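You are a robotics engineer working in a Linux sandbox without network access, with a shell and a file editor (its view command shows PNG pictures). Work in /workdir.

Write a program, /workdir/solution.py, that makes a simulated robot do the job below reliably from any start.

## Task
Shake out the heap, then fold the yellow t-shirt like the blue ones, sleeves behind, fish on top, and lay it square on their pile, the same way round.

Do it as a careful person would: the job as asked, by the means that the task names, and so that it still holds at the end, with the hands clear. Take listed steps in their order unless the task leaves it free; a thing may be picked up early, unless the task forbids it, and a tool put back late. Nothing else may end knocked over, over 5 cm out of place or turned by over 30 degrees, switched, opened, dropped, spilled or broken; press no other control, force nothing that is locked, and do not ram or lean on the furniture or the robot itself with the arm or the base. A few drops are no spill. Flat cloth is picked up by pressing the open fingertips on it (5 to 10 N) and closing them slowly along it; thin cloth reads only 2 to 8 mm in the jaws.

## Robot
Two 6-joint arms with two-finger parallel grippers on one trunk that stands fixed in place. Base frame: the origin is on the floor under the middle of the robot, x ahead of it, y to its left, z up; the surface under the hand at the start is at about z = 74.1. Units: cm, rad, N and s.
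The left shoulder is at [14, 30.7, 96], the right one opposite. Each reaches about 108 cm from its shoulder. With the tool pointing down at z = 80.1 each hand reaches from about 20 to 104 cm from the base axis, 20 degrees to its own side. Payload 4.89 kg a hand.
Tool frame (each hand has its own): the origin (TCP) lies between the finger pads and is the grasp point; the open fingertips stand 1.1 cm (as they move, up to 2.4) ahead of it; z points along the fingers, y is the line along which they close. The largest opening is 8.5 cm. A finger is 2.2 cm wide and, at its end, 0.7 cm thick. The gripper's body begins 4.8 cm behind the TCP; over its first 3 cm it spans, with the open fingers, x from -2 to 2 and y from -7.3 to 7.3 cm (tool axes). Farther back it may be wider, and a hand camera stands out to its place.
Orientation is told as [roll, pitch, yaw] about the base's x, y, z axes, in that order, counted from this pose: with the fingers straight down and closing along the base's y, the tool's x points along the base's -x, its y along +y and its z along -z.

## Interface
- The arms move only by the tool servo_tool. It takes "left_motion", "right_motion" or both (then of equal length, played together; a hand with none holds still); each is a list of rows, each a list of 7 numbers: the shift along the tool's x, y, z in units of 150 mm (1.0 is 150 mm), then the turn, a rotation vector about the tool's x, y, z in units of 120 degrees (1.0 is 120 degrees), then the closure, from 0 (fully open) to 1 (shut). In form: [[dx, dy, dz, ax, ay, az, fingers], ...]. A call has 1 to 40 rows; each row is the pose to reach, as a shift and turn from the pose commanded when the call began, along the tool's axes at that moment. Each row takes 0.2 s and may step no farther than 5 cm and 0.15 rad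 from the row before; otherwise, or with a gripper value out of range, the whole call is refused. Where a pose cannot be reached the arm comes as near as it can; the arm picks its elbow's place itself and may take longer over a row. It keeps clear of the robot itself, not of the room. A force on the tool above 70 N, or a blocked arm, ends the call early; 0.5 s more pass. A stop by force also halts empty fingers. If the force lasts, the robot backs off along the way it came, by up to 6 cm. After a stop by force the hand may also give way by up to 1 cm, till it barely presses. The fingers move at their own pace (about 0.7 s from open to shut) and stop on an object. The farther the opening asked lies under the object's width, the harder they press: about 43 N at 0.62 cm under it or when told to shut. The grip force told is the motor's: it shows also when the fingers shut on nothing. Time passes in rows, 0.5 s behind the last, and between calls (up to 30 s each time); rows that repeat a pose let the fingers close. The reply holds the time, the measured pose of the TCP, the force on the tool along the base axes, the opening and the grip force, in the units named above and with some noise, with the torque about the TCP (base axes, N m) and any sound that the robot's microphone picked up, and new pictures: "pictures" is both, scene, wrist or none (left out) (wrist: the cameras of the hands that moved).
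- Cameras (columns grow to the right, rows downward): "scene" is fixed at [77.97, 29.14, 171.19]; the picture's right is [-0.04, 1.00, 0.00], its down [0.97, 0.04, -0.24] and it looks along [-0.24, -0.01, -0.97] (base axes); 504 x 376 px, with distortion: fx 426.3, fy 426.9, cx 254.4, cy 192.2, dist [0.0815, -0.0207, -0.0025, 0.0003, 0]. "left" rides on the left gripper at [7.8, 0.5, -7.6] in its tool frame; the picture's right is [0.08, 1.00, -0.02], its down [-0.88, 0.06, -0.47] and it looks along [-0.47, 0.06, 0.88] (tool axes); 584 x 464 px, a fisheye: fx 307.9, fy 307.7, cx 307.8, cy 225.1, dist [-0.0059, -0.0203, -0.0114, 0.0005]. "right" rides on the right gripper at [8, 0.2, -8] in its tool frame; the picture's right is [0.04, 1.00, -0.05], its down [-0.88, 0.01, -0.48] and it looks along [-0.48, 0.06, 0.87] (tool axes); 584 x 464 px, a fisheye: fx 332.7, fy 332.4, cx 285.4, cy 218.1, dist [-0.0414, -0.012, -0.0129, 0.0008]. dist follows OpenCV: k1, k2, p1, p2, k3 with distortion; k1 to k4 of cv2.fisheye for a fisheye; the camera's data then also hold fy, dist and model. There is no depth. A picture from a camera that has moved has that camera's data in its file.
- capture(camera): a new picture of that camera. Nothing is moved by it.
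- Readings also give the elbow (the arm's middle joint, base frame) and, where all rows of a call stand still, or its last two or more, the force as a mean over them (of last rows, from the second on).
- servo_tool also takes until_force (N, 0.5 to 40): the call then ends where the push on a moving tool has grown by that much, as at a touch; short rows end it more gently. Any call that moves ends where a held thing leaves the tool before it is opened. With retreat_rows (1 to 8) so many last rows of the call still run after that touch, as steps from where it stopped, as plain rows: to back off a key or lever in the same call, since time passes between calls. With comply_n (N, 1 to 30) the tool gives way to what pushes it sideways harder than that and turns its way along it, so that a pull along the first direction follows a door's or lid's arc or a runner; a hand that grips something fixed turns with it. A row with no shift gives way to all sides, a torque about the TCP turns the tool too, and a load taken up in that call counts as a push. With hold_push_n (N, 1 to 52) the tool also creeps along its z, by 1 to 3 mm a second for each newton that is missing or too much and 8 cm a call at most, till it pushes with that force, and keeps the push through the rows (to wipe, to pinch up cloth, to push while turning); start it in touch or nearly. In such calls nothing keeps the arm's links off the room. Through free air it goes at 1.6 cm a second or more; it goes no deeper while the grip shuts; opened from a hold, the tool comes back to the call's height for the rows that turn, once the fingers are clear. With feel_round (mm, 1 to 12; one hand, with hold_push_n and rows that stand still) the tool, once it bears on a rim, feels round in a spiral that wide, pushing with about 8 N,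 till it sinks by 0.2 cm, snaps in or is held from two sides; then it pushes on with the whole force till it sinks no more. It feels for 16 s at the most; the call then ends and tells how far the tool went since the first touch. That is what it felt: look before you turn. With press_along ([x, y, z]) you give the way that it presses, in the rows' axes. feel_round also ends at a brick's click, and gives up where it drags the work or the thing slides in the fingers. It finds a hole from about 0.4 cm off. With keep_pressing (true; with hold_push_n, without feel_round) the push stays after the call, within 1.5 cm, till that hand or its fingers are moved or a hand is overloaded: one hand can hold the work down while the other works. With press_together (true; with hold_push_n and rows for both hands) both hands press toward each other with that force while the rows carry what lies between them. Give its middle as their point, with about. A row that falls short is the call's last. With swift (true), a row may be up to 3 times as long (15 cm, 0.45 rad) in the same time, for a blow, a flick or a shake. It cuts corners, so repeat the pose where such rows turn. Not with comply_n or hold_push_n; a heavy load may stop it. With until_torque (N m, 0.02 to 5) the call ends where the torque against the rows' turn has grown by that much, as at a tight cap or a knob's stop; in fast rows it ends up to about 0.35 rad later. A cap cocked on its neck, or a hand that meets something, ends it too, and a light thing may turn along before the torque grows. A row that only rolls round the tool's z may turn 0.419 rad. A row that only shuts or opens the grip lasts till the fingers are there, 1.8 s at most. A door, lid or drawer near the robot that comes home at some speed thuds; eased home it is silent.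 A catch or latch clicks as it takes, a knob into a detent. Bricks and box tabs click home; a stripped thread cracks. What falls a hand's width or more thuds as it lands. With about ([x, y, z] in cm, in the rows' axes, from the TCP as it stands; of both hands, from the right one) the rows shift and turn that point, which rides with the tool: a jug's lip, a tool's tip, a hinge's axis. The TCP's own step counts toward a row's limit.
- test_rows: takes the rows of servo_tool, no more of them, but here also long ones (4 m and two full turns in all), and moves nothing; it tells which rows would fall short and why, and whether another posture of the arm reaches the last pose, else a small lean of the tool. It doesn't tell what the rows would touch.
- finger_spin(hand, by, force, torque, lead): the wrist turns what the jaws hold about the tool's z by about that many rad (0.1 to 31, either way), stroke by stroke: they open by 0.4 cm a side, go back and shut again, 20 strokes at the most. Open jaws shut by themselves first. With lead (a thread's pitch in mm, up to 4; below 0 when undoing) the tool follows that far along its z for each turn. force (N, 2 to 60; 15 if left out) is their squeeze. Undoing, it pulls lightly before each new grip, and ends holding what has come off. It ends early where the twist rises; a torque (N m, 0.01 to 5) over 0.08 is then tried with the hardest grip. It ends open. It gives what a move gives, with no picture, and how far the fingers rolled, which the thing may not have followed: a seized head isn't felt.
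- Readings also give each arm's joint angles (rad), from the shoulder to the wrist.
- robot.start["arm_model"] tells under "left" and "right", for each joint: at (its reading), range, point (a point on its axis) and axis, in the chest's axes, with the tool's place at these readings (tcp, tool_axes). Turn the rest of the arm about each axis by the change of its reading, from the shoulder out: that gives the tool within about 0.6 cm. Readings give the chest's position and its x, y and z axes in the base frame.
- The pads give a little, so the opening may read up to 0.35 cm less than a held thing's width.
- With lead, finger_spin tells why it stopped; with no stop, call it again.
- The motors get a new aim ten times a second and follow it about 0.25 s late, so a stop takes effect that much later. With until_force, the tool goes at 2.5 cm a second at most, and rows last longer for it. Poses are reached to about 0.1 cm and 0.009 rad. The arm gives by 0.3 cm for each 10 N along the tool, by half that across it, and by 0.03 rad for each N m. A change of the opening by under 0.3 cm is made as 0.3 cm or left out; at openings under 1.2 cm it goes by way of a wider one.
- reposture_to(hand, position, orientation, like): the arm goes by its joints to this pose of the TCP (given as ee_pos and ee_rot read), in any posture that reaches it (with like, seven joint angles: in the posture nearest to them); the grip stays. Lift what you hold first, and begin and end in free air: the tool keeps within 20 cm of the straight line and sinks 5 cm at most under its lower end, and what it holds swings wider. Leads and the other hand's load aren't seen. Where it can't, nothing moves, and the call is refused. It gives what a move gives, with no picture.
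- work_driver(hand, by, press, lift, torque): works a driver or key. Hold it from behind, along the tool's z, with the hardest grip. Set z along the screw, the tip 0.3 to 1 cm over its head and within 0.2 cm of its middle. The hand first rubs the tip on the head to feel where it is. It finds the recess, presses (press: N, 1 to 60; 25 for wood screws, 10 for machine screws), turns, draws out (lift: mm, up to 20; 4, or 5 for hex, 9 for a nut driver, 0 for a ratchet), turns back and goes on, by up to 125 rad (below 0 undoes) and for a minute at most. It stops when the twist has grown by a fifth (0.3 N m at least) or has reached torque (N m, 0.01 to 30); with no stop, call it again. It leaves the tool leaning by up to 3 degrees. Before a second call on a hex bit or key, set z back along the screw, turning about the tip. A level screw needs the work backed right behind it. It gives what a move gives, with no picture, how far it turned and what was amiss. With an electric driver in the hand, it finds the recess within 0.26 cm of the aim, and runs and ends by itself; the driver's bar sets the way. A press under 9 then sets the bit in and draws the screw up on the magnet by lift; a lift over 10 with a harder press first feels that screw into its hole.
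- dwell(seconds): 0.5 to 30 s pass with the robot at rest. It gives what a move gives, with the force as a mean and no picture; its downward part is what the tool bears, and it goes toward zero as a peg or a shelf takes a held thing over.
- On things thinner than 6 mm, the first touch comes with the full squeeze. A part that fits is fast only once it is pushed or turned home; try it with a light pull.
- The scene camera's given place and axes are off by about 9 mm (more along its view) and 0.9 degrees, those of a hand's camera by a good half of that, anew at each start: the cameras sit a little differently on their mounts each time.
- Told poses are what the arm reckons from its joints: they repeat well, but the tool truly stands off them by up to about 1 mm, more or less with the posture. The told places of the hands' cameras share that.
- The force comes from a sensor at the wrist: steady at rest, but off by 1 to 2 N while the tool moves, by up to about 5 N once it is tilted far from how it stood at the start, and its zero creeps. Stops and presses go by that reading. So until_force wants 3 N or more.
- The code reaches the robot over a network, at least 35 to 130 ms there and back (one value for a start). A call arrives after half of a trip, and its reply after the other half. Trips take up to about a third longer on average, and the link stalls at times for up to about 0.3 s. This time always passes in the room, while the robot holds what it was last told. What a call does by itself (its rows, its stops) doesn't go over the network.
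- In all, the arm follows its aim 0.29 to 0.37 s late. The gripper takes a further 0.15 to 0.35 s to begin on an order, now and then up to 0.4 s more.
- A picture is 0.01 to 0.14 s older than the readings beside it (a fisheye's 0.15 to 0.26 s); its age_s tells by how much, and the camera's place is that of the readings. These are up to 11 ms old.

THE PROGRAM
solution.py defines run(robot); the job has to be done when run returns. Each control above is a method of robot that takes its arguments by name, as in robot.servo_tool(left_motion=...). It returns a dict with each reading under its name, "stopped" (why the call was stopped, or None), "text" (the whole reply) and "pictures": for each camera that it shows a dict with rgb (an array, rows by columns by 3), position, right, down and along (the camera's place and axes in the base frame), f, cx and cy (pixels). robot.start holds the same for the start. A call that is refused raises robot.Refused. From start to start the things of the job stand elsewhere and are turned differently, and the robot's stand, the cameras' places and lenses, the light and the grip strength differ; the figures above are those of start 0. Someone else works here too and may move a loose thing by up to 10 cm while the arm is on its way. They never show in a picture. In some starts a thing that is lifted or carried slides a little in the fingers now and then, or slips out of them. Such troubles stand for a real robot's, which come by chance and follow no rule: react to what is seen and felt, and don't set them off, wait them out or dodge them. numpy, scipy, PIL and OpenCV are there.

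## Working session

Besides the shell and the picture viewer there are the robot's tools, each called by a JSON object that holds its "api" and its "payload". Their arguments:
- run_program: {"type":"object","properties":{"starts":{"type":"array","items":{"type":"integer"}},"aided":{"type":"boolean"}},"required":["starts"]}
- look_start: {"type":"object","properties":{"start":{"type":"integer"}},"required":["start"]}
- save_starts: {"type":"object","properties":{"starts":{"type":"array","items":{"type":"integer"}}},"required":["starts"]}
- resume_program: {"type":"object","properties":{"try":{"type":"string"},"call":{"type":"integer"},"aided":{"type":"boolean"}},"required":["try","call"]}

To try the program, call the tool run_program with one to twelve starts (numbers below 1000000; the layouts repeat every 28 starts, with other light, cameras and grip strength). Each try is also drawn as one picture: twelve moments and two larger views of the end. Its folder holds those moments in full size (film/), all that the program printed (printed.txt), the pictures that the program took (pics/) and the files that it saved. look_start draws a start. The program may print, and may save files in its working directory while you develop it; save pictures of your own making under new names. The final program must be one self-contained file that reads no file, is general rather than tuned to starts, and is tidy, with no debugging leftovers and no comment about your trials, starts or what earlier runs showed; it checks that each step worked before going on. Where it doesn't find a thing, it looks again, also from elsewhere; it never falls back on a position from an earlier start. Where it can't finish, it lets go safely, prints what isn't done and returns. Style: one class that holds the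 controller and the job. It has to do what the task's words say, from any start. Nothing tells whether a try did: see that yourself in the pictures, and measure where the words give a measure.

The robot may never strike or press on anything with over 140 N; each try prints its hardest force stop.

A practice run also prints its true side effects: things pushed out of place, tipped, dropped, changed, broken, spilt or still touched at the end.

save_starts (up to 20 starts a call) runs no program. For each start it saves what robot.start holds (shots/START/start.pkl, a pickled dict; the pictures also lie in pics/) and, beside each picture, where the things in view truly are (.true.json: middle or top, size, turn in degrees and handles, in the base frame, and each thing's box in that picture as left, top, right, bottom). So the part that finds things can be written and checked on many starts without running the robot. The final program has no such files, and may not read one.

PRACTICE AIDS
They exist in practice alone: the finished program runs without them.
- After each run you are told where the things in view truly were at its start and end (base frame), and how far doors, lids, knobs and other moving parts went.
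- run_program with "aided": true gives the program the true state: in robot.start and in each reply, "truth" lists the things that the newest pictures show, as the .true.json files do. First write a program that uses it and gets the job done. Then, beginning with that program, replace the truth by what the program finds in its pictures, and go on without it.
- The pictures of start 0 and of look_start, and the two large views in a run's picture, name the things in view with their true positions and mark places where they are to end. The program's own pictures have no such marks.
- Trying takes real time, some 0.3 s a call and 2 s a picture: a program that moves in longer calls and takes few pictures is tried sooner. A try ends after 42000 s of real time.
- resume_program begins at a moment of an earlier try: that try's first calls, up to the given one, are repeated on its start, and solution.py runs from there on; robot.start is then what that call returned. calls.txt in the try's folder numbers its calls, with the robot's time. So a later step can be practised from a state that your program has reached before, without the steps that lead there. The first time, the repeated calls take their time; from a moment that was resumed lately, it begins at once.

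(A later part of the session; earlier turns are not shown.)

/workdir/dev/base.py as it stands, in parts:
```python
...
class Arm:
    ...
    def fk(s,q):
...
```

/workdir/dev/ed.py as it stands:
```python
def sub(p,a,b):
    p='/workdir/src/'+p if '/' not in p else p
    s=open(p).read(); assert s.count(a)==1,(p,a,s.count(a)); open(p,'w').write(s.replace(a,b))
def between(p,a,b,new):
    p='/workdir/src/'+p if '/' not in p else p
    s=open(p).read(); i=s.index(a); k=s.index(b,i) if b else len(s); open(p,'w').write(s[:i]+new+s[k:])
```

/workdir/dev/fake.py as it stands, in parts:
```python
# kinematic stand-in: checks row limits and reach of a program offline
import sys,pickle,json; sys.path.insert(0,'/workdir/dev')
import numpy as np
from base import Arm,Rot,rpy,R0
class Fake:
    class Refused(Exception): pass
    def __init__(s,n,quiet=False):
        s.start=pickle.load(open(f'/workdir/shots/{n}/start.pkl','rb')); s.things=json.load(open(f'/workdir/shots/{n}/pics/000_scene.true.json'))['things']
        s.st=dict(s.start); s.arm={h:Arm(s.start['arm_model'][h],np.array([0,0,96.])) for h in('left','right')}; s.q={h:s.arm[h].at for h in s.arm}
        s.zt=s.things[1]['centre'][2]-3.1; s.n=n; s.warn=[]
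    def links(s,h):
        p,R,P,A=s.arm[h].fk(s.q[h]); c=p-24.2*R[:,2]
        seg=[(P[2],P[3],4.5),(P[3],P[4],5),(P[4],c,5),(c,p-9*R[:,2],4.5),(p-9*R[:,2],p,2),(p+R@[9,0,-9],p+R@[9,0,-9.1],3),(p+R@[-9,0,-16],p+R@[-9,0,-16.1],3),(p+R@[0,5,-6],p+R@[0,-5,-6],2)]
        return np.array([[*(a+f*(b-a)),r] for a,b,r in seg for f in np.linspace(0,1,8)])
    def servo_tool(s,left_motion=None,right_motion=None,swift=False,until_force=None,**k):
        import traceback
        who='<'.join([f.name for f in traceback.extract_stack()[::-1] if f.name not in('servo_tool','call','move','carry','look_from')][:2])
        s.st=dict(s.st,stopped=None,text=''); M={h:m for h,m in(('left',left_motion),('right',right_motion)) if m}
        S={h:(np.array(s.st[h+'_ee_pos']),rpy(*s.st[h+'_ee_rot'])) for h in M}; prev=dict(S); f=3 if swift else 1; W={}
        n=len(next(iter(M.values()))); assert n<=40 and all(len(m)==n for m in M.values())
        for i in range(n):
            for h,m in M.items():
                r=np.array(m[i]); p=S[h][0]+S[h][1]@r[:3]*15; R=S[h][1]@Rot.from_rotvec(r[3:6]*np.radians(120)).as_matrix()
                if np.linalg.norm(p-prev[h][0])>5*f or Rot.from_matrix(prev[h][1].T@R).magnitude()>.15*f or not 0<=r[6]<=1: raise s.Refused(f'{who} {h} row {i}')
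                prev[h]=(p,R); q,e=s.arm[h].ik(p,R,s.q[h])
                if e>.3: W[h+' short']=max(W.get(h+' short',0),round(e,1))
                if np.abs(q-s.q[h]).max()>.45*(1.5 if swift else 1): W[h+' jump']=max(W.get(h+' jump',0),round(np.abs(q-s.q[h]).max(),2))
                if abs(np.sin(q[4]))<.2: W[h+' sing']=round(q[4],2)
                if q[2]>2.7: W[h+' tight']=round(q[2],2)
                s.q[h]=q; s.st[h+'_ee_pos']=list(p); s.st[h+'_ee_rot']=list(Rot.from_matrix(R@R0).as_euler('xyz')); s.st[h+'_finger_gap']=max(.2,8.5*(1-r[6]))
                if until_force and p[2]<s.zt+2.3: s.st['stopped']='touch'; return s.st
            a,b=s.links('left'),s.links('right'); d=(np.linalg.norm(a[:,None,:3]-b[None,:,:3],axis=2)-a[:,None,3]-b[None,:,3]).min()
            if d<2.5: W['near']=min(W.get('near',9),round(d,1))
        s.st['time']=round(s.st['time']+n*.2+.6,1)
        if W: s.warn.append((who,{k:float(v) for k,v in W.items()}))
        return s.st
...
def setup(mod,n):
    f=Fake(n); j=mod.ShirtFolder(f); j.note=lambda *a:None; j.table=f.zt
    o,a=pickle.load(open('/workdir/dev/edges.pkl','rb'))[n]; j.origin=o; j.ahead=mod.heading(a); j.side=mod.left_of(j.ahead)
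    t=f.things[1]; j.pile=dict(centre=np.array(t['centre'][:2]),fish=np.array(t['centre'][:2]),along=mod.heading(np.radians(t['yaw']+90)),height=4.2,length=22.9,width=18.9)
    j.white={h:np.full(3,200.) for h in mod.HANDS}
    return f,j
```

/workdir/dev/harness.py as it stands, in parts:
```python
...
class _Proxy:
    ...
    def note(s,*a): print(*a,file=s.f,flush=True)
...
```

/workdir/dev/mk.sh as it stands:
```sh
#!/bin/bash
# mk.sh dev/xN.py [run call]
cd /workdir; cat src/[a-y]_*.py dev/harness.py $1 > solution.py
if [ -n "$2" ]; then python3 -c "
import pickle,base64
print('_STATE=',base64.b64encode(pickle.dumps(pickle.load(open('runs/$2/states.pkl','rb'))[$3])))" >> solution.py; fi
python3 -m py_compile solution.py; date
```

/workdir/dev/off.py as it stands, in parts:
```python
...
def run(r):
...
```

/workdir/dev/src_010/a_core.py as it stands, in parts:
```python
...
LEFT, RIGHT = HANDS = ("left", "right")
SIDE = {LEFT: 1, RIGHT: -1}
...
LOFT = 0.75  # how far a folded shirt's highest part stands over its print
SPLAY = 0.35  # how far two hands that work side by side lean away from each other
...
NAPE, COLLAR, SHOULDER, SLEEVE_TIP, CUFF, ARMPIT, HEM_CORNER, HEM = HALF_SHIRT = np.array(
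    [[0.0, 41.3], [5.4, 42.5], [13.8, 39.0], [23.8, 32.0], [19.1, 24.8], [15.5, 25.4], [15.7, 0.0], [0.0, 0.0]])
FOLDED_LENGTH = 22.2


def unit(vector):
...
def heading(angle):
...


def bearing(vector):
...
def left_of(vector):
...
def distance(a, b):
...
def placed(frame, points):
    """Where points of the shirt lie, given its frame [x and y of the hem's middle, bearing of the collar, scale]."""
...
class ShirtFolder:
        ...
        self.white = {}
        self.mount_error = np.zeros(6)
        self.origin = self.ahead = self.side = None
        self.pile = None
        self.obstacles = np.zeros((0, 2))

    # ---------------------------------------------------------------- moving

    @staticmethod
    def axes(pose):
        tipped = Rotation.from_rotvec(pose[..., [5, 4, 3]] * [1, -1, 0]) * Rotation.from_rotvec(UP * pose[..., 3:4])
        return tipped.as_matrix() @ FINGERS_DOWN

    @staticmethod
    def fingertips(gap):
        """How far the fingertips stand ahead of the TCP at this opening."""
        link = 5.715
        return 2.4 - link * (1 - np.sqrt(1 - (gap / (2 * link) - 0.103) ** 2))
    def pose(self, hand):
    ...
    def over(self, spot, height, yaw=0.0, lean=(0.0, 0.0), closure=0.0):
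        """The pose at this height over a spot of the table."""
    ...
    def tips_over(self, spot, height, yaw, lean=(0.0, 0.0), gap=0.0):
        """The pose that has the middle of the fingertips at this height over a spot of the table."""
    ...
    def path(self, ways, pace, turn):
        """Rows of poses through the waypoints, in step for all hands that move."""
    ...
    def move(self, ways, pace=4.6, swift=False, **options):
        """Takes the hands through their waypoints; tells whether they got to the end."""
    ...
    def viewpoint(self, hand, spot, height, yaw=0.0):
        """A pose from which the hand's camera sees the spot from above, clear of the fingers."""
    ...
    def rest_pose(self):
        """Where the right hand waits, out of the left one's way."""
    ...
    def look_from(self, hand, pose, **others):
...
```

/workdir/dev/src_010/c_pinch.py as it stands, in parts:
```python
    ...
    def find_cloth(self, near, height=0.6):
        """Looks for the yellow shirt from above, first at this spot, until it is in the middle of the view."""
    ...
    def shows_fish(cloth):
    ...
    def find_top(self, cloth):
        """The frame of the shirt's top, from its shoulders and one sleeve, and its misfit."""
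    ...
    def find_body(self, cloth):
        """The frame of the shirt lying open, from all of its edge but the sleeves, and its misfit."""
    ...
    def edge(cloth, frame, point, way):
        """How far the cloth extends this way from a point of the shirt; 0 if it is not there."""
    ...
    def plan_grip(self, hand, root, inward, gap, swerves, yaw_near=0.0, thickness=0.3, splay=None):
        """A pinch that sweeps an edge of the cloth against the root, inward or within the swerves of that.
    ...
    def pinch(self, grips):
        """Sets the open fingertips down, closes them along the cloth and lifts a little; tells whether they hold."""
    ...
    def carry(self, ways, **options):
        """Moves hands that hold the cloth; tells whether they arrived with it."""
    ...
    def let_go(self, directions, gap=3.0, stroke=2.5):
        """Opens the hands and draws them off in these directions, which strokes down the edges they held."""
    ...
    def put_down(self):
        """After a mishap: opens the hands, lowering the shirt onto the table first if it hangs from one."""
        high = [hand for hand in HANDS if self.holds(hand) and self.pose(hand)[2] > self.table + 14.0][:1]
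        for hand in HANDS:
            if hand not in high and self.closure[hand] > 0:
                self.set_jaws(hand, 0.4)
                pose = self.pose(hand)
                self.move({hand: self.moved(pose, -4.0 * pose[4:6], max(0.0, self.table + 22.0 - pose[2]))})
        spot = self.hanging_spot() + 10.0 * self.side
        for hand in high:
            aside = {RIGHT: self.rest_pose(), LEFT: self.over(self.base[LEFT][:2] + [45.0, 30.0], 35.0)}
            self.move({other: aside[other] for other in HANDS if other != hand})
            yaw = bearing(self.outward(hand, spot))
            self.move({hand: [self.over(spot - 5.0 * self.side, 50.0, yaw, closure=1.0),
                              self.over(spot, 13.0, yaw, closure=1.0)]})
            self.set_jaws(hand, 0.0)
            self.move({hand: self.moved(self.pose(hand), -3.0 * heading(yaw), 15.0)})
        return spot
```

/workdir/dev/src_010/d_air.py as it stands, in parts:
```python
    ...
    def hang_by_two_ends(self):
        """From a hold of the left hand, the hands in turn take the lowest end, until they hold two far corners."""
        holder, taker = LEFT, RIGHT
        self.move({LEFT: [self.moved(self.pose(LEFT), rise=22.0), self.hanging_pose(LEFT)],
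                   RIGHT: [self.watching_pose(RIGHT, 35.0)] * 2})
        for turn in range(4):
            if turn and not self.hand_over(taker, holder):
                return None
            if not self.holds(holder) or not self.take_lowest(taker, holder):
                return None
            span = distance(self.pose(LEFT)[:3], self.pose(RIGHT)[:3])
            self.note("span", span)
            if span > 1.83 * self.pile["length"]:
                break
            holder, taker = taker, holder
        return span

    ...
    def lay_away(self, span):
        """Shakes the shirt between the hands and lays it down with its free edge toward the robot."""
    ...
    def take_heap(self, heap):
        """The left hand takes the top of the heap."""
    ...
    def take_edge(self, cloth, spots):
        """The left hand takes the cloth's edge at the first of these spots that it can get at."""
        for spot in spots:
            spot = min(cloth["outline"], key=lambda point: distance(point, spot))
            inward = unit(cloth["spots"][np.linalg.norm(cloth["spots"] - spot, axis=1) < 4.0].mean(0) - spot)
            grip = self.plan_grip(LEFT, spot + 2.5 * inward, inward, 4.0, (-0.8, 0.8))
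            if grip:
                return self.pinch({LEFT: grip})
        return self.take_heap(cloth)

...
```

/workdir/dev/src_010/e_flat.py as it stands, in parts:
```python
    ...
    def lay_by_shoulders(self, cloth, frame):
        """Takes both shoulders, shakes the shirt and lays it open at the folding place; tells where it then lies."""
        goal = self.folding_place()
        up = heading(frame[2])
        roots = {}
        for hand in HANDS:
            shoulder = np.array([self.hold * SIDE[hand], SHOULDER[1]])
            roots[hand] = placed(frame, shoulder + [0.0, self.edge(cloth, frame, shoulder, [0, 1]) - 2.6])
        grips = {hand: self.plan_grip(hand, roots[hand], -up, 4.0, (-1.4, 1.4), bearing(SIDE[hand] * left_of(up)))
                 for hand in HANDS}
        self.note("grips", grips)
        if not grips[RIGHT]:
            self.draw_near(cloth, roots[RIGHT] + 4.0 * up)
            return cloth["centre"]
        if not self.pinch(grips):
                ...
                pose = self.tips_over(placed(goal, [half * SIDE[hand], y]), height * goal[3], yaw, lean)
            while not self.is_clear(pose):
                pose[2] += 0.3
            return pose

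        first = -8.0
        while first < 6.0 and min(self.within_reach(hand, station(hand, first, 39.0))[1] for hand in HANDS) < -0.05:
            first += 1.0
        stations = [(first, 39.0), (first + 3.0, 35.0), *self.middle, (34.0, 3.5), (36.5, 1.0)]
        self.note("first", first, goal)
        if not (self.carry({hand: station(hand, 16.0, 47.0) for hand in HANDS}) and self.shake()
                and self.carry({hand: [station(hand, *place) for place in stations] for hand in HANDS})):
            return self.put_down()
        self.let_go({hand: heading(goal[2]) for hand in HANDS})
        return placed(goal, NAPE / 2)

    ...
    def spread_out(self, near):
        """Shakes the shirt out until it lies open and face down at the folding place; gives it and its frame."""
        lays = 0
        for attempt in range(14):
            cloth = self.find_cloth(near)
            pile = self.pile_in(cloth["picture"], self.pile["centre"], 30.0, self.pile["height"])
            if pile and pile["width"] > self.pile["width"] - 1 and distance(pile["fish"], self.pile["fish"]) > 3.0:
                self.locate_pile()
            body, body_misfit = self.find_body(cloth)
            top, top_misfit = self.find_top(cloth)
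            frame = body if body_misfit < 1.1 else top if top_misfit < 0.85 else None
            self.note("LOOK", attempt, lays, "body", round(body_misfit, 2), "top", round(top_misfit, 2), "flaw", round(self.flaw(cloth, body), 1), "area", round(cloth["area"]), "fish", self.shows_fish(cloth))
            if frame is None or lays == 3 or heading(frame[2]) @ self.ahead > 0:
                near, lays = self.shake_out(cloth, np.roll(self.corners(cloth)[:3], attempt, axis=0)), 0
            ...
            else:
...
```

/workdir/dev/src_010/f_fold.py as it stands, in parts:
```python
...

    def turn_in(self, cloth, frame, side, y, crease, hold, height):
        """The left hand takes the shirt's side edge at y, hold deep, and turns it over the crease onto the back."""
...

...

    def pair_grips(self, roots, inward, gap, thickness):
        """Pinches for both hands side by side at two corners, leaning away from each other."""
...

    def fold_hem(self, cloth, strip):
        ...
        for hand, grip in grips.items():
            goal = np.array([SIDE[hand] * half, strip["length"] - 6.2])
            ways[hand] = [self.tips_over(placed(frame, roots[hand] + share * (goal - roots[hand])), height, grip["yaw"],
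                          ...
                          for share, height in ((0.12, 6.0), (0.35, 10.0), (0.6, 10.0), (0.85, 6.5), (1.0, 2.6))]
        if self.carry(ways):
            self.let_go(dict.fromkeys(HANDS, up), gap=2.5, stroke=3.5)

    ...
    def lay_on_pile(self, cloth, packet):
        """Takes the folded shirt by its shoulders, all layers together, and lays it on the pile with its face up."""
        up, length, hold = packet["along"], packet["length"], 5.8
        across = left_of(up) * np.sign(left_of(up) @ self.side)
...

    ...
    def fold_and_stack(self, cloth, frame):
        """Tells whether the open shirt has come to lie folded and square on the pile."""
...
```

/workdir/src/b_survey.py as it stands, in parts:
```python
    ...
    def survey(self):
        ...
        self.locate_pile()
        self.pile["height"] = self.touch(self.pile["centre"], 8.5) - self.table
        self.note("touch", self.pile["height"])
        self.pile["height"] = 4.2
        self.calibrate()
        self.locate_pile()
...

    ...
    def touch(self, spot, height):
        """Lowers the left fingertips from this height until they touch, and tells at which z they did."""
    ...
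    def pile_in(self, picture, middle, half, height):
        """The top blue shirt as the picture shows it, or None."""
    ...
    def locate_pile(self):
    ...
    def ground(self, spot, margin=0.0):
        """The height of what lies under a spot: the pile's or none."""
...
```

```bash
cd /workdir && cat > dev/t12.py <<'E'
from off import *
from fake import Fake
np.set_printoptions(precision=1,suppress=True,linewidth=200)
for r,c in (('010_start3',99),('010_start3',182),('010_start26',128),('010_start18',90),('010_start18',91),('010_start21',160),('010_start6',182),('010_start6',183)):
    f=Fake(int(r.split('start')[1])); rd=run(r)[0][c]['_reading']; print(r,c)
    for h in S.HANDS:
        q=np.array(rd[h+'_joint angles']); q=np.delete(q,2) if len(f.arm[h].at)==6 else q
        p,R,P,A=f.arm[h].fk(q); print('  ',h,q.round(2).tolist(),'tcp',p,'P',*[np.array(x) for x in P[2:]],'c',p-24.2*R[:,2],'cam',p+R@[9,0,-8],'box',p+R@[-9,0,-16])
E
python3 dev/t12.py; sed -n 1,40p dev/base.py; ls runs/010_start26/film runs/010_start3/film
```

```text
010_start3 99
   left [-0.84, 0.48, 2.09, 2.32, 1.05, -2.97] tcp [55.1 58.5 77.8] P [ 19.7  56.1 133.7] [ 33.8  71.7 100.6] [ 43.2  63.2 100.6] [51.9 65.5 89.7] c [49.7 70.4 98.1] cam [57.9 69.5 81.5] box [46.9 59.2 94.2]
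   right [1.09, 1.28, 0.75, 2.62, 2.0, 2.81] tcp [47.9 44.8 77.5] P [ 24.4  -5.6 108. ] [40.6 25.4 90.4] [29.4 31.3 90.4] [39.3 41.2 88.3] c [33.3 38.7 95.9] cam [44.3 50.9 87.3] box [36.9 32.7 86. ]
010_start3 182
   left [-0.84, 0.49, 2.08, 2.31, 1.06, -2.97] tcp [55.4 58.9 77.7] P [ 19.9  56.4 133.5] [ 34.2  72.2 100.6] [ 43.6  63.7 100.6] [52.3 65.9 89.7] c [50.1 70.8 98.1] cam [58.3 70.  81.5] box [47.3 59.7 94.2]
   right [1.1, 1.33, 0.66, 2.58, 2.06, 2.81] tcp [48.3 45.5 77.6] P [ 24.1  -4.9 106. ] [40.3 27.  90. ] [29.  32.7 90. ] [39.2 42.4 88.1] c [32.8 40.2 95.5] cam [44.4 51.9 87.1] box [36.8 33.8 85.9]
010_start26 128
   left [-0.28, 1.04, 0.88, 1.64, 1.34, -2.22] tcp [85.  44.7 79. ] P [ 41.4  51.3 117.6] [ 76.9  61.4 104.4] [ 80.4  49.2 104.4] [87.8 48.9 92.3] c [ 89.7  51.8 101.7] cam [89.3 55.1 83.5] box [85.3 41.4 97.1]
   right [0.59, 1.43, 0.39, 2.44, 1.36, 2.98] tcp [80.2 30.3 79. ] P [ 40.5 -17.9 102. ] [72.   3.3 92.3] [64.9 13.9 92.3] [75.2 23.3 90.2] c [71.6 18.4 98.2] cam [82.5 31.5 90.7] box [69.5 17.4 86.2]
010_start18 90
   left [-0.18, 1.21, 0.62, 1.75, 1.21, -1.52] tcp [94.6 36.2 77.9] P [ 45.2  48.5 111.1] [ 82.5  55.5 101.3] [ 84.8  43.  101.3] [94.6 41.2 91.2] c [ 94.6  44.8 100.6] cam [92.4 47.2 82.3] box [96.8 33.7 96. ]
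   right [0.47, 1.44, 0.43, 2.52, 1.28, 2.9] tcp [87.3 22.3 77.8] P [ 43.2 -22.3 101.6] [76.6 -5.3 90.1] [70.8  6.1 90.1] [81.8 14.9 88.6] c [77.9  9.7 96.2] cam [89.1 23.  89.7] box [76.2  9.1 84.2]
010_start18 91
   left [-0.7, 0.57, 2.16, 2.78, 0.84, -2.0] tcp [62.8 51.5 78.1] P [ 24.1  56.4 131.7] [36.  66.4 95.7] [44.2 56.7 95.7] [56.3 58.3 88.7] c [51.8 63.2 96.2] cam [58.3 62.6 78.8] box [56.4 51.9 95.3]
   right [0.99, 1.26, 0.97, 3.06, 2.08, 2.72] tcp [56.  37.3 77.8] P [ 27.6  -7.8 108.9] [44.6 18.1 84.8] [34.  25.  84.8] [45.3 33.4 86.2] c [37.7 30.7 92.1] cam [51.  42.6 87.4] box [42.8 25.4 82.5]
010_start21 160
   left [-0.12, 1.13, 0.72, 1.54, 1.4, -2.45] tcp [85.6 33.7 77.2] P [ 44.3  45.8 114. ] [ 81.7  50.2 103. ] [ 83.2  37.6 103. ] [89.7 36.6 90.5] c [92.6 38.7 99.8] cam [93.5 41.7 81.6] box [84.6 30.7 95.3]
   right [0.58, 1.23, 0.69, 2.24, 1.4, -0.24] tcp [75.1 24.  77.3] P [ 39.2 -19.5 110.2] [70.   0.6 96.8] [63.1 11.2 96.8] [72.7 19.5 90.6] c [ 71.   16.4 100. ] cam [68.  15.3 81.7] box [78.1 25.2 95.4]
010_start6 182
   left [-0.11, 1.21, 0.53, 1.48, 1.32, -2.18] tcp [89.6 32.  78.9] P [ 45.6  45.8 110.9] [ 84.   50.1 104.1] [ 85.4  37.5 104.1] [92.8 35.9 92.1] c [ 95.   38.6 101.5] cam [95.  41.8 83.2] box [89.5 28.7 96.9]
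   right [0.49, 1.32, 0.46, 2.07, 1.35, -0.39] tcp [81.6 19.9 78.9] P [ 41.9 -21.9 106.7] [75.7 -3.7 98.7] [69.6  7.5 98.7] [79.5 15.3 92.2] c [ 78.1  12.  101.6] cam [75.2 10.6 83.3] box [84.5 21.3 97. ]
010_start6 183
   left [-0.67, 0.54, 1.94, 2.26, 0.99, -2.76] tcp [62.7 52.7 79.4] P [ 23.7  55.1 132.4] [ 42.5  69.9 101.4] [ 50.3  59.9 101.4] [59.9 60.5 91. ] c [58.  66.  99.1] cam [65.5 64.1 82.3] box [55.2 54.5 96.1]
   right [1.02, 1.34, 0.46, 2.13, 2.05, 0.03] tcp [53.8 41.2 79.5] P [ 26.9  -6.3 105.6] [46.7 26.3 96.6] [35.8 32.9 96.6] [46.2 41.1 91.4] c [40.8 41.  99.8] cam [44.9 34.  83.2] box [49.8 48.2 95.9]
import time, pickle
import numpy as np, cv2
from scipy.spatial.transform import Rotation as Rot
_f=None
def note(*a):
    global _f
    _f=_f or open('log.txt','w')
    print(*a,file=_f,flush=True)
R0=np.diag([-1.,1,-1])
def rpy(r=0,p=0,y=0): return Rot.from_euler('xyz',[r,p,y]).as_matrix()@R0
def frame(z,y):
    z=np.array(z,float); z/=np.linalg.norm(z); y=np.array(y,float); y-=z*(y@z); y/=np.linalg.norm(y)
    return np.stack([np.cross(y,z),y,z],1)
class B:
    def __init__(s,robot):
        s.r=robot; s.last=robot.start; s.t0=time.time(); s.n=0
        s.g={h:(0. if s.last[h+'_finger_gap']>8 else 1. if s.last[h+'_finger_force']>5 else 1-s.last[h+'_finger_gap']/8.5) for h in('left','right')}
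    def pos(s,h): return np.array(s.last[h+'_ee_pos'],float)
    def rot(s,h): return rpy(*s.last[h+'_ee_rot'])
    def log(s,tag):
        l=s.last
        note(f"[{s.n}] {tag} t={l['time']} real={time.time()-s.t0:.0f} stop={l['stopped']}",*[f"| {h[0]} {l[h+'_ee_pos']} F{l[h+'_ft_force']} gap {l[h+'_finger_gap']}" for h in('left','right')])
    def truth(s,rep=None):
        for t in (rep or s.last).get('truth') or []:
            if 'yellow' in t['name']: return t
    def cap(s,c):
        r=s.r.capture(camera=c); s.n+=1
        t=s.truth(r)
        note(f'[{s.n}] cap',c,t and (t['own_corners'],t['neck'],t['lies_open']))
        return r
    def play(s,paths,tag='',**kw):
        n=len(next(iter(paths.values())))
        for i in range(0,n,40):
            a={}
            for h,P in paths.items():
                p0,r0=s.pos(h),s.rot(h)
                a[h+'_motion']=[[*map(float,r0.T@(p-p0)/15),*map(float,Rot.from_matrix(r0.T@r).as_rotvec()/np.radians(120)),float(g)] for p,r,g in P[i:i+40]]
                s.g[h]=P[i:i+40][-1][2]
            s.last=s.r.servo_tool(**a,**kw); s.n+=1
            s.log(tag)
runs/010_start26/film:
00_0s.png
01_26s.png
02_45s.png
03_73s.png
04_102s.png
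05_131s.png
06_161s.png
07_208s.png
08_259s.png
09_326s.png
10_386s.png
11_460s.png

runs/010_start3/film:
00_0s.png
01_28s.png
02_46s.png
03_73s.png
04_98s.png
05_134s.png
06_163s.png
07_210s.png
08_267s.png
09_335s.png
10_397s.png
11_485s.png
```

View /workdir/runs/010_start3/film.png

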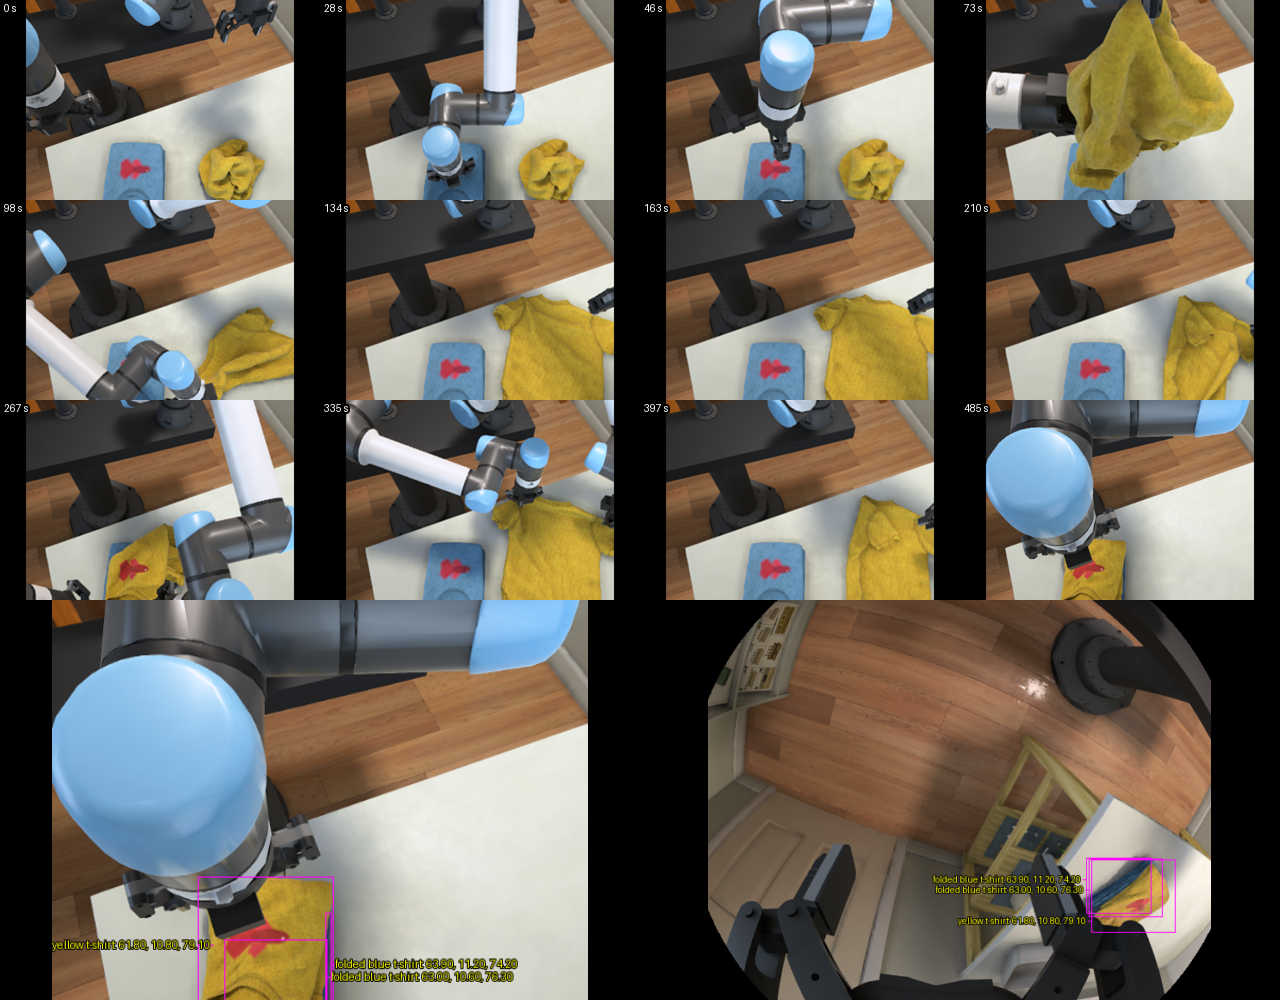

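```bash
cd /workdir && python3 dev/v.py 010 30 5 3:63,71,146,154 13:63,130,138 21:133 26:101,173 2:80 0:98 15:116,162 6:155
```

```text
(no output)
```

View /workdir/v/a.png

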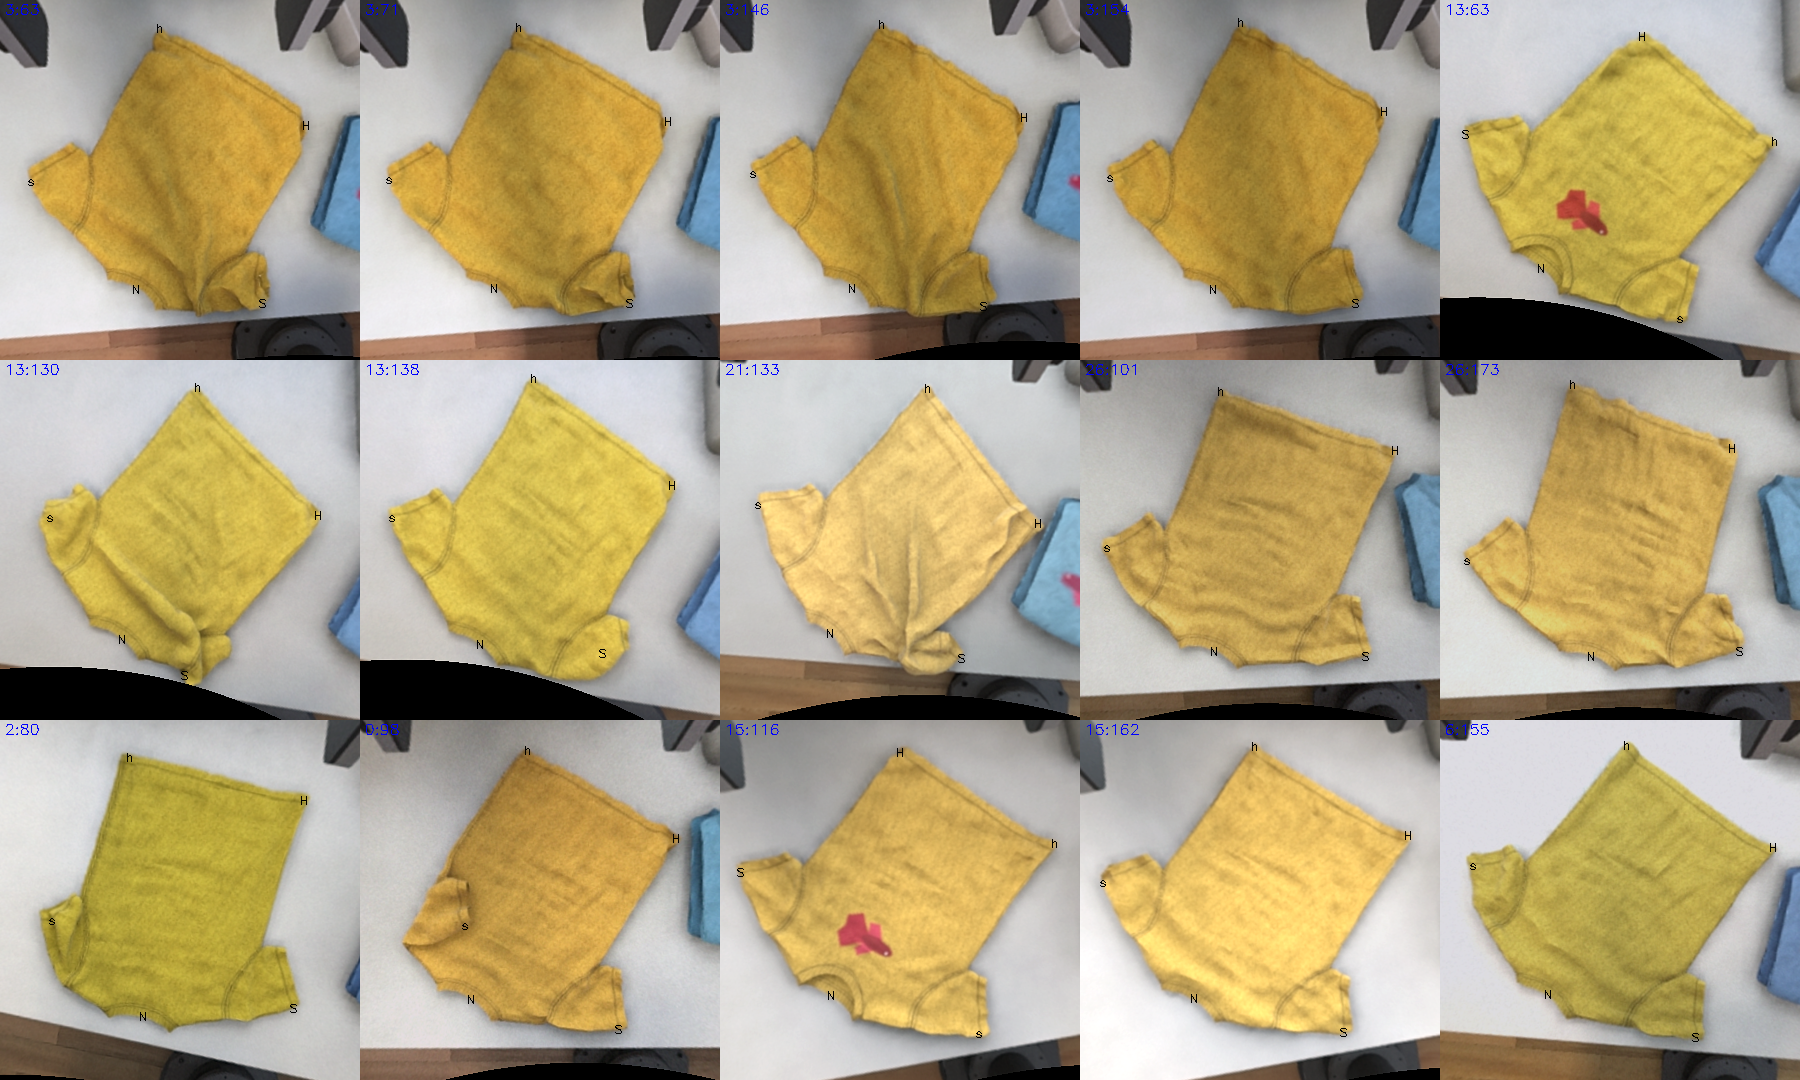

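```bash
cd /workdir && cat > /tmp/e.py <<'E'
import sys; sys.path.insert(0,'/workdir/dev')
from ed import *
sub('b_survey.py','''        self.pile["height"] = self.touch(self.pile["centre"], 8.5) - self.table
        self.note("touch", self.pile["height"])
        self.pile["height"] = 4.2
''','''        self.pile["height"] = self.touch(self.pile["centre"], 8.5) - self.table + LOFT / 2
        self.note("touch", self.pile["height"])
''')
sub('a_core.py','FOLDED_LENGTH = 22.2\n','FOLDED_LENGTH = 22.2\nOPEN_AREA = 1400.0\n')
sub('d_air.py','for turn in range(4):','for turn in range(5):')
sub('d_air.py','''            if span > 1.83 * self.pile["length"]:''','''            if span > (2.18 - 0.04 * max(turn - 1, 0)) * self.pile["length"]:''')
between('d_air.py','''    @staticmethod
    def corners(cloth):''',None,'''    def far_corners(self, cloth, side):
        """The points that stick out from the cloth's outline, beginning with the far one on this side."""
        radius = np.linalg.norm(cloth["outline"] - cloth["centre"], axis=1)
        peaks = cloth["outline"][radius == ndimage.maximum_filter1d(radius, 31, mode="wrap")]
        return peaks[np.argsort(-peaks @ (1.3 * self.ahead + side * self.side))]

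    def shake_out(self, cloth, skip=0):
        """Lifts the shirt, shakes it between two far corners and lays it down; tells where it then lies.

        The left hand begins at the far corner on its own side, or on the other to turn the shirt onto its face.
        """
        spots = np.roll(self.far_corners(cloth, -1 if self.shows_fish(cloth) else 1), -skip, axis=0)
        flat = cloth["area"] > 450 and not self.ground(cloth["centre"], 4.0)
        if not (flat and self.take_edge(cloth, spots)):
            self.put_down()
            if not self.take_heap(cloth):
                self.put_down()
                return cloth["centre"]
        span = self.hang_by_two_ends()
        return self.lay_away(span + 2.5) if span else self.put_down()
''')
sub('d_air.py','''                return self.pinch({LEFT: grip})
        return self.take_heap(cloth)''','''                return self.pinch({LEFT: grip})
        return False''')
sub('e_flat.py','shoulder = np.array([self.hold * SIDE[hand], SHOULDER[1]])','shoulder = SHOULDER * [SIDE[hand], 1]')
sub('e_flat.py','*self.middle, ','(20.0, 25.0), (21.5, 16.5), ')
between('e_flat.py','''        lays = 0
        for attempt in range(14):''',None,'''        lays = shakes = 0
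        for attempt in range(18):
            cloth = self.find_cloth(near)
            pile = self.pile_in(cloth["picture"], self.pile["centre"], 30.0, self.pile["height"])
            if pile and pile["width"] > self.pile["width"] - 1 and distance(pile["fish"], self.pile["fish"]) > 3.0:
                self.locate_pile()
            body, body_misfit = self.find_body(cloth)
            top, top_misfit = self.find_top(cloth)
            flaw = self.flaw(cloth, body)
            frame = (body if flaw < 5.0 else None) if body_misfit < 1.1 else top if top_misfit < 0.7 else None
            self.note("LOOK", attempt, lays, "body", round(body_misfit, 2), "top", round(top_misfit, 2), "flaw", round(flaw, 1), "area", round(cloth["area"]), "fish", self.shows_fish(cloth))
            if frame is None or lays == 4 or heading(frame[2]) @ self.ahead > 0 or self.shows_fish(cloth):
                near, lays, shakes = self.shake_out(cloth, max(shakes - 1, 0) % 3), 0, shakes + 1
            elif (lays and body_misfit < 0.55 + 0.15 * lays and flaw < 3.3
                  and cloth["area"] > 0.94 * OPEN_AREA * (self.pile["length"] / FOLDED_LENGTH) ** 2):
                return cloth, body
            else:
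                near, lays, shakes = self.lay_by_shoulders(cloth, frame), lays + 1, 0
        raise RuntimeError("the yellow t-shirt could not be laid open")
''')
between('f_fold.py','    def turn_in(','    def pair_grips(','''    def turn_in(self, frame, root, goal, gap, height):
        """The left hand takes the shirt's side edge at the root and turns it over onto the back, up to the goal."""
        inward = np.sign(root[0]) * left_of(heading(frame[2]))
        grip = self.plan_grip(LEFT, placed(frame, root), inward, gap, (-1.0, 1.0))
        if self.pinch({LEFT: grip}):
            way = [self.tips_over(placed(frame, root + (goal - root) * (1 - np.cos(angle)) / 2),
                                  height + (1.2 + 0.14 * distance(root, goal)) * np.sin(angle), grip["yaw"],
                                  grip["lean"] - 0.16 * angle * inward) for angle in (0.8, 1.4, 2.0, 2.6, np.pi)]
            if self.carry({LEFT: way}):
                self.let_go({LEFT: inward}, gap=2.5, stroke=3.5)
        self.put_down()

    def fold_flank(self, cloth, frame, side, crease):
        """Turns the lower part of a side over the crease."""
        x = self.edge(cloth, frame, [0.0, self.P["fy"]], [side, 0]) - 2.0
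        self.turn_in(frame, np.array([side * x, self.P["fy"]]), np.array([side * (2 * (crease - self.P["fc"]) - x), self.P["fy2"]]), 3.2, 1.2)

    def fold_sleeve(self, cloth, frame, side, crease):
        """Turns a sleeve over the crease, so that the edge of its shoulder stays taut."""
        x, y = max((self.edge(cloth, frame, [0.0, y], [side, 0]), y) for y in np.arange(28.0, 33.0))
        root, top = np.array([x - 2.8, y]), np.array([crease - self.P["sc"], (COLLAR[1] + SHOULDER[1]) / 2])
        goal = top - distance(root, top) * heading(self.P["sa"])
        self.note("sleeve", root, goal)
        self.turn_in(frame, root * [side, 1], goal * [side, 1], 4.0, 1.55 + 0.25 * side)

    def fold_sides(self, cloth, frame):
        """Folds both sides with their sleeves onto the back. Gives the shirt as it then lies, or None."""
        half = self.pile["width"] / 2 / frame[3]
        for side in (-1, 1):
            for fold, y in ((self.fold_flank, 4.0), (self.fold_sleeve, 30.0)):
                for attempt in range(3):
                    if self.edge(cloth, frame, [0.0, y], [side, 0]) < half + 2.2:
                        break
                    if attempt == 2:
                        return None
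                    fold(cloth, frame, side, half)
                    cloth = self.find_cloth(placed(frame, NAPE / 2))
                    self.note("EDGES", [[round(float(self.edge(cloth, frame, [0, y], [s, 0])), 1) for y in range(2, 40, 5)] for s in (-1, 1)])
        widths = [self.edge(cloth, frame, [0.0, y], [side, 0]) for side in (-1, 1) for y in range(5, 38, 4)]
        return cloth if np.abs(np.subtract(widths, half)).max() < 2.6 else None

''')
sub('c_pinch.py','''            if hand not in high and self.closure[hand] > 0:''','''            if hand not in high and (self.closure[hand] == 1 or self.pose(hand)[2] < self.table + 12.0):''')
between('f_fold.py','''            goal = np.array([SIDE[hand] * half, strip["length"] - 6.2])''','''        if self.carry(ways):''','''            goal = np.array([SIDE[hand] * half, strip["length"] - self.P["hem"]])
            lean = SPLAY * SIDE[hand] * left_of(up) - self.P["back"] * up
            ways[hand] = [self.tips_over(placed(frame, roots[hand] + share * (goal - roots[hand])), height, grip["yaw"],
                                         grip["lean"] + share * (lean - grip["lean"]))
                          for share, height in ((0.12, 6.0), (0.35, 10.0), (0.6, 10.0), (0.85, 6.5), (1.0, 2.6))]
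''')
sub('f_fold.py','packet["length"], 5.8','packet["length"], self.P["hold"]')
sub('/workdir/dev/fake.py','seg=[(P[2],P[3],4.5),','o=13.8*A[1]*np.sign((P[2]-P[0])@A[1]) if 0 else 13.8*np.array([*S_(P[2]-P[0],h),0]); B=np.array([*P[0][:2],96.]); seg=[(B,B+1.15*o,6.5),(B+o,P[2]+o,5.5),(P[2],P[2]+1.15*o,6.5),(P[2],P[3],4.5),')
sub('/workdir/dev/fake.py','class Fake:','''def S_(v,h): return np.array([v[1],-v[0]])/np.hypot(*v[:2])*(1 if h=='left' else -1)
class Fake:''')
E
python3 /tmp/e.py; cat > dev/x4.py <<'E'
ShirtFolder.P=dict(fy=7.5,fy2=7.0,fc=1.3,sc=0.2,sa=0.58,hem=5.8,back=0.3,hold=7.3)
class Dev(ShirtFolder):
    def inspect(s,c,z=0):
        for yaw in (0.0,-1.5):
            y=bearing(s.ahead)+yaw; s.look_from(LEFT,s.over(c-14*heading(y),z+19,y,0.25*heading(y)))
    def fold_hem(s,cloth,strip):
        super().fold_hem(cloth,strip); s.move({RIGHT:s.rest_pose()}); s.inspect(strip['centre']+10*strip['along'])
    def lay_on_pile(s,cloth,packet):
        r=super().lay_on_pile(cloth,packet); s.move({RIGHT:s.rest_pose()}); s.inspect(s.pile['centre'],4); return r
    def stacking_error(s,p):
        s.note('ERR',super().stacking_error(p)); return 0
    def dev(s):
        c=s.find_cloth(s.pose(LEFT)[:2]-3*s.ahead); s.fold_and_stack(c,s.find_body(c)[0])
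E
dev/mk.sh dev/x4.py 010_start18 63
python3 - <<'E'
import sys; sys.path.insert(0,'/workdir/dev')
from ed import *
between('/workdir/dev/t10.py',"        for y,cr,h,d in","    c2=cloth","        for fn in(j.fold_flank,j.fold_sleeve): fn(c,g,side,9.2); j.move({'left':j.viewpoint('left',c['centre'],44,0)})\n")
E
cd /workdir && timeout 550 python3 dev/t10.py 3 26 18 5 2>&1 | cut -c1-600
```

```text
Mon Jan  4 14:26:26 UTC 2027
3 vm 61 ahead 0.08 along -0.31 goal [85.28 33.53  2.64  1.03] off 3.4 depth 3..54 0.1s
     [[-8.0], True, True] [('let_go<fold_hem', {'near': 1.8}), ('pinch<lay_on_pile', {'near': 2.4}), ('pinch<lay_on_pile', {'near': 2.4})]
     [[(0.0, 0.0), (0.0, 0.0)], [(-0.0, 0.35), (-0.1, 0.5)], [(-0.1, 0.35), (-0.1, 0.35)]]
26 vm 60 ahead 0.06 along 0.19 goal [86.63 38.4   2.79  1.03] off 2.6 depth 3..52 0.1s
     [[-8.0], True, True] [('pinch<lay_on_pile', {'near': 2.5}), ('pinch<lay_on_pile', {'near': 2.5}), ('pinch<lay_on_pile', {'near': 2.4}), ('pinch<lay_on_pile', {'near': 2.4})]
     [[(0.0, 0.0), (0.0, 0.0)], [(-0.0, 0.35), None], [(-0.1, 0.35), (-0.1, 0.35)]]
18 vm 61 ahead -0.09 along 0.49 goal [93.25 27.44  2.64  1.03] off 2.7 depth 2..52 0.1s
     [[-8.0], True, True] [('pinch<lay_on_pile', {'near': 2.5}), ('lay_on_pile<<module>', {'near': 0.7})]
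     [[(0.0, 0.0), (0.0, 0.0)], [(0.6, 0.35), (-0.4, 0.6)], [(-0.1, 0.35), (-0.1, 0.35)]]
5 vm 58 ahead 0.13 along 0.26 goal [83.84 38.69  2.74  1.03] off 2.4 depth 4..55 0.1s
     [[-8.0], True, True] [('let_go<fold_hem', {'near': -0.2}), ('pinch<lay_on_pile', {'near': 2.5}), ('pinch<lay_on_pile', {'near': 2.4}), ('pinch<lay_on_pile', {'near': 2.4})]
     [[(0.0, 0.0), (0.0, 0.0)], [(0.0, 0.35), (-0.3, 0.65)], [(0.1, 0.35), (0.1, 0.35)]]
```

```bash
cd /workdir && cat > dev/t12.py <<'E'
from off import *
from fake import Fake
np.set_printoptions(precision=1,suppress=True,linewidth=200)
for r,c in (('010_start3',99),('010_start3',100),('010_start3',183),('010_start3',187),('010_start26',129),('010_start18',91),('010_start6',183)):
    f=Fake(int(r.split('start')[1])); rd=run(r)[0][c]['_reading']
    for h in S.HANDS: f.q[h]=np.delete(np.array(rd[h+'_joint angles']),2)
    a,b=f.links('left'),f.links('right'); d=(np.linalg.norm(a[:,None,:3]-b[None,:,:3],axis=2)-a[:,None,3]-b[None,:,3]); i,k=np.unravel_index(d.argmin(),d.shape)
    print(r,c,d.min().round(1),i//8,k//8,a[i],b[k])
E
python3 dev/t12.py
```

```text
010_start3 99 1.8 0 4 [17.4 31.  96.   6.5] [29.4 31.3 90.4  5. ]
010_start3 100 -0.3 0 4 [17.8 31.4 96.   6.5] [27.9 32.2 91.1  5. ]
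010_start3 183 0.7 0 4 [17.5 31.1 96.   6.5] [28.3 33.1 90.6  5. ]
010_start3 187 0.7 0 4 [17.4 30.9 96.   6.5] [28.3 33.1 91.1  5. ]
010_start26 129 3.6 0 5 [16.5 30.1 96.   6.5] [30.5 28.5 90.7  5. ]
010_start18 91 7.5 9 8 [56.4 51.9 95.3  3. ] [50.3 42.4 88.   3. ]
010_start6 183 2.3 9 9 [55.2 54.5 96.1  3. ] [49.8 48.2 95.9  3. ]
```

```bash
cd /workdir && python3 - <<'E'
import sys; sys.path.insert(0,'/workdir/dev')
from ed import *
sub('/workdir/dev/fake.py',"-b[None,:,3]).min()\n            if d<2.5:","-b[None,:,3]); e=d[:24].min(); d=d[24:].min()\n            if e<6: W['shoulder']=min(W.get('shoulder',9),round(e,1))\n            if d<2:")
sub('/workdir/dev/fake.py',"length=22.9,width=18.9","length=22.2,width=18.5")
sub('/workdir/dev/x4.py','back=0.3','back=0.12')
E
dev/mk.sh dev/x4.py 010_start18 63; (python3 dev/t10.py > /tmp/t10.txt 2>&1 &) ; sleep 1
```

```text
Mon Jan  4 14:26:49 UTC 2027
```

{"api": "resume_program", "payload": {"try": "010_start18", "call": 63, "aided": true}}

```text
start 18: the program ran to its end; ended at 264 s after 52 calls; force stops 0; side effects: none; picture: runs/011_start18/film.png
truly, at the start (base frame, cm): yellow t-shirt middle [75.4, 28.0, 77.2], its own corners (two of the hem, then the upper outer ends) [[82.3, 27.3, 74.0], [76.7, 28.0, 74.0], [73.6, 37.6, 73.9], [80.5, 19.3, 74.4]], the middle of its top edge [66.5, 29.5, 74.0], 21% lying open; folded blue t-shirt middle [75.7, -1.3, 77.0], turned -62.0 degrees; folded blue t-shirt middle [76.3, -0.8, 74.8], turned -65.0 degrees
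truly, at the end (base frame, cm): yellow t-shirt middle [75.4, -1.7, 79.4], its own corners (two of the hem, then the upper outer ends) [[81.8, 5.6, 79.3], [83.7, 2.5, 79.2], [75.1, 3.0, 79.7], [78.2, -5.3, 79.2]], the middle of its top edge [82.4, 4.6, 79.6], 25% lying open; folded blue t-shirt middle [75.7, -1.3, 77.0], turned -62.0 degrees; folded blue t-shirt middle [76.3, -0.8, 74.8], turned -65.0 degrees
```

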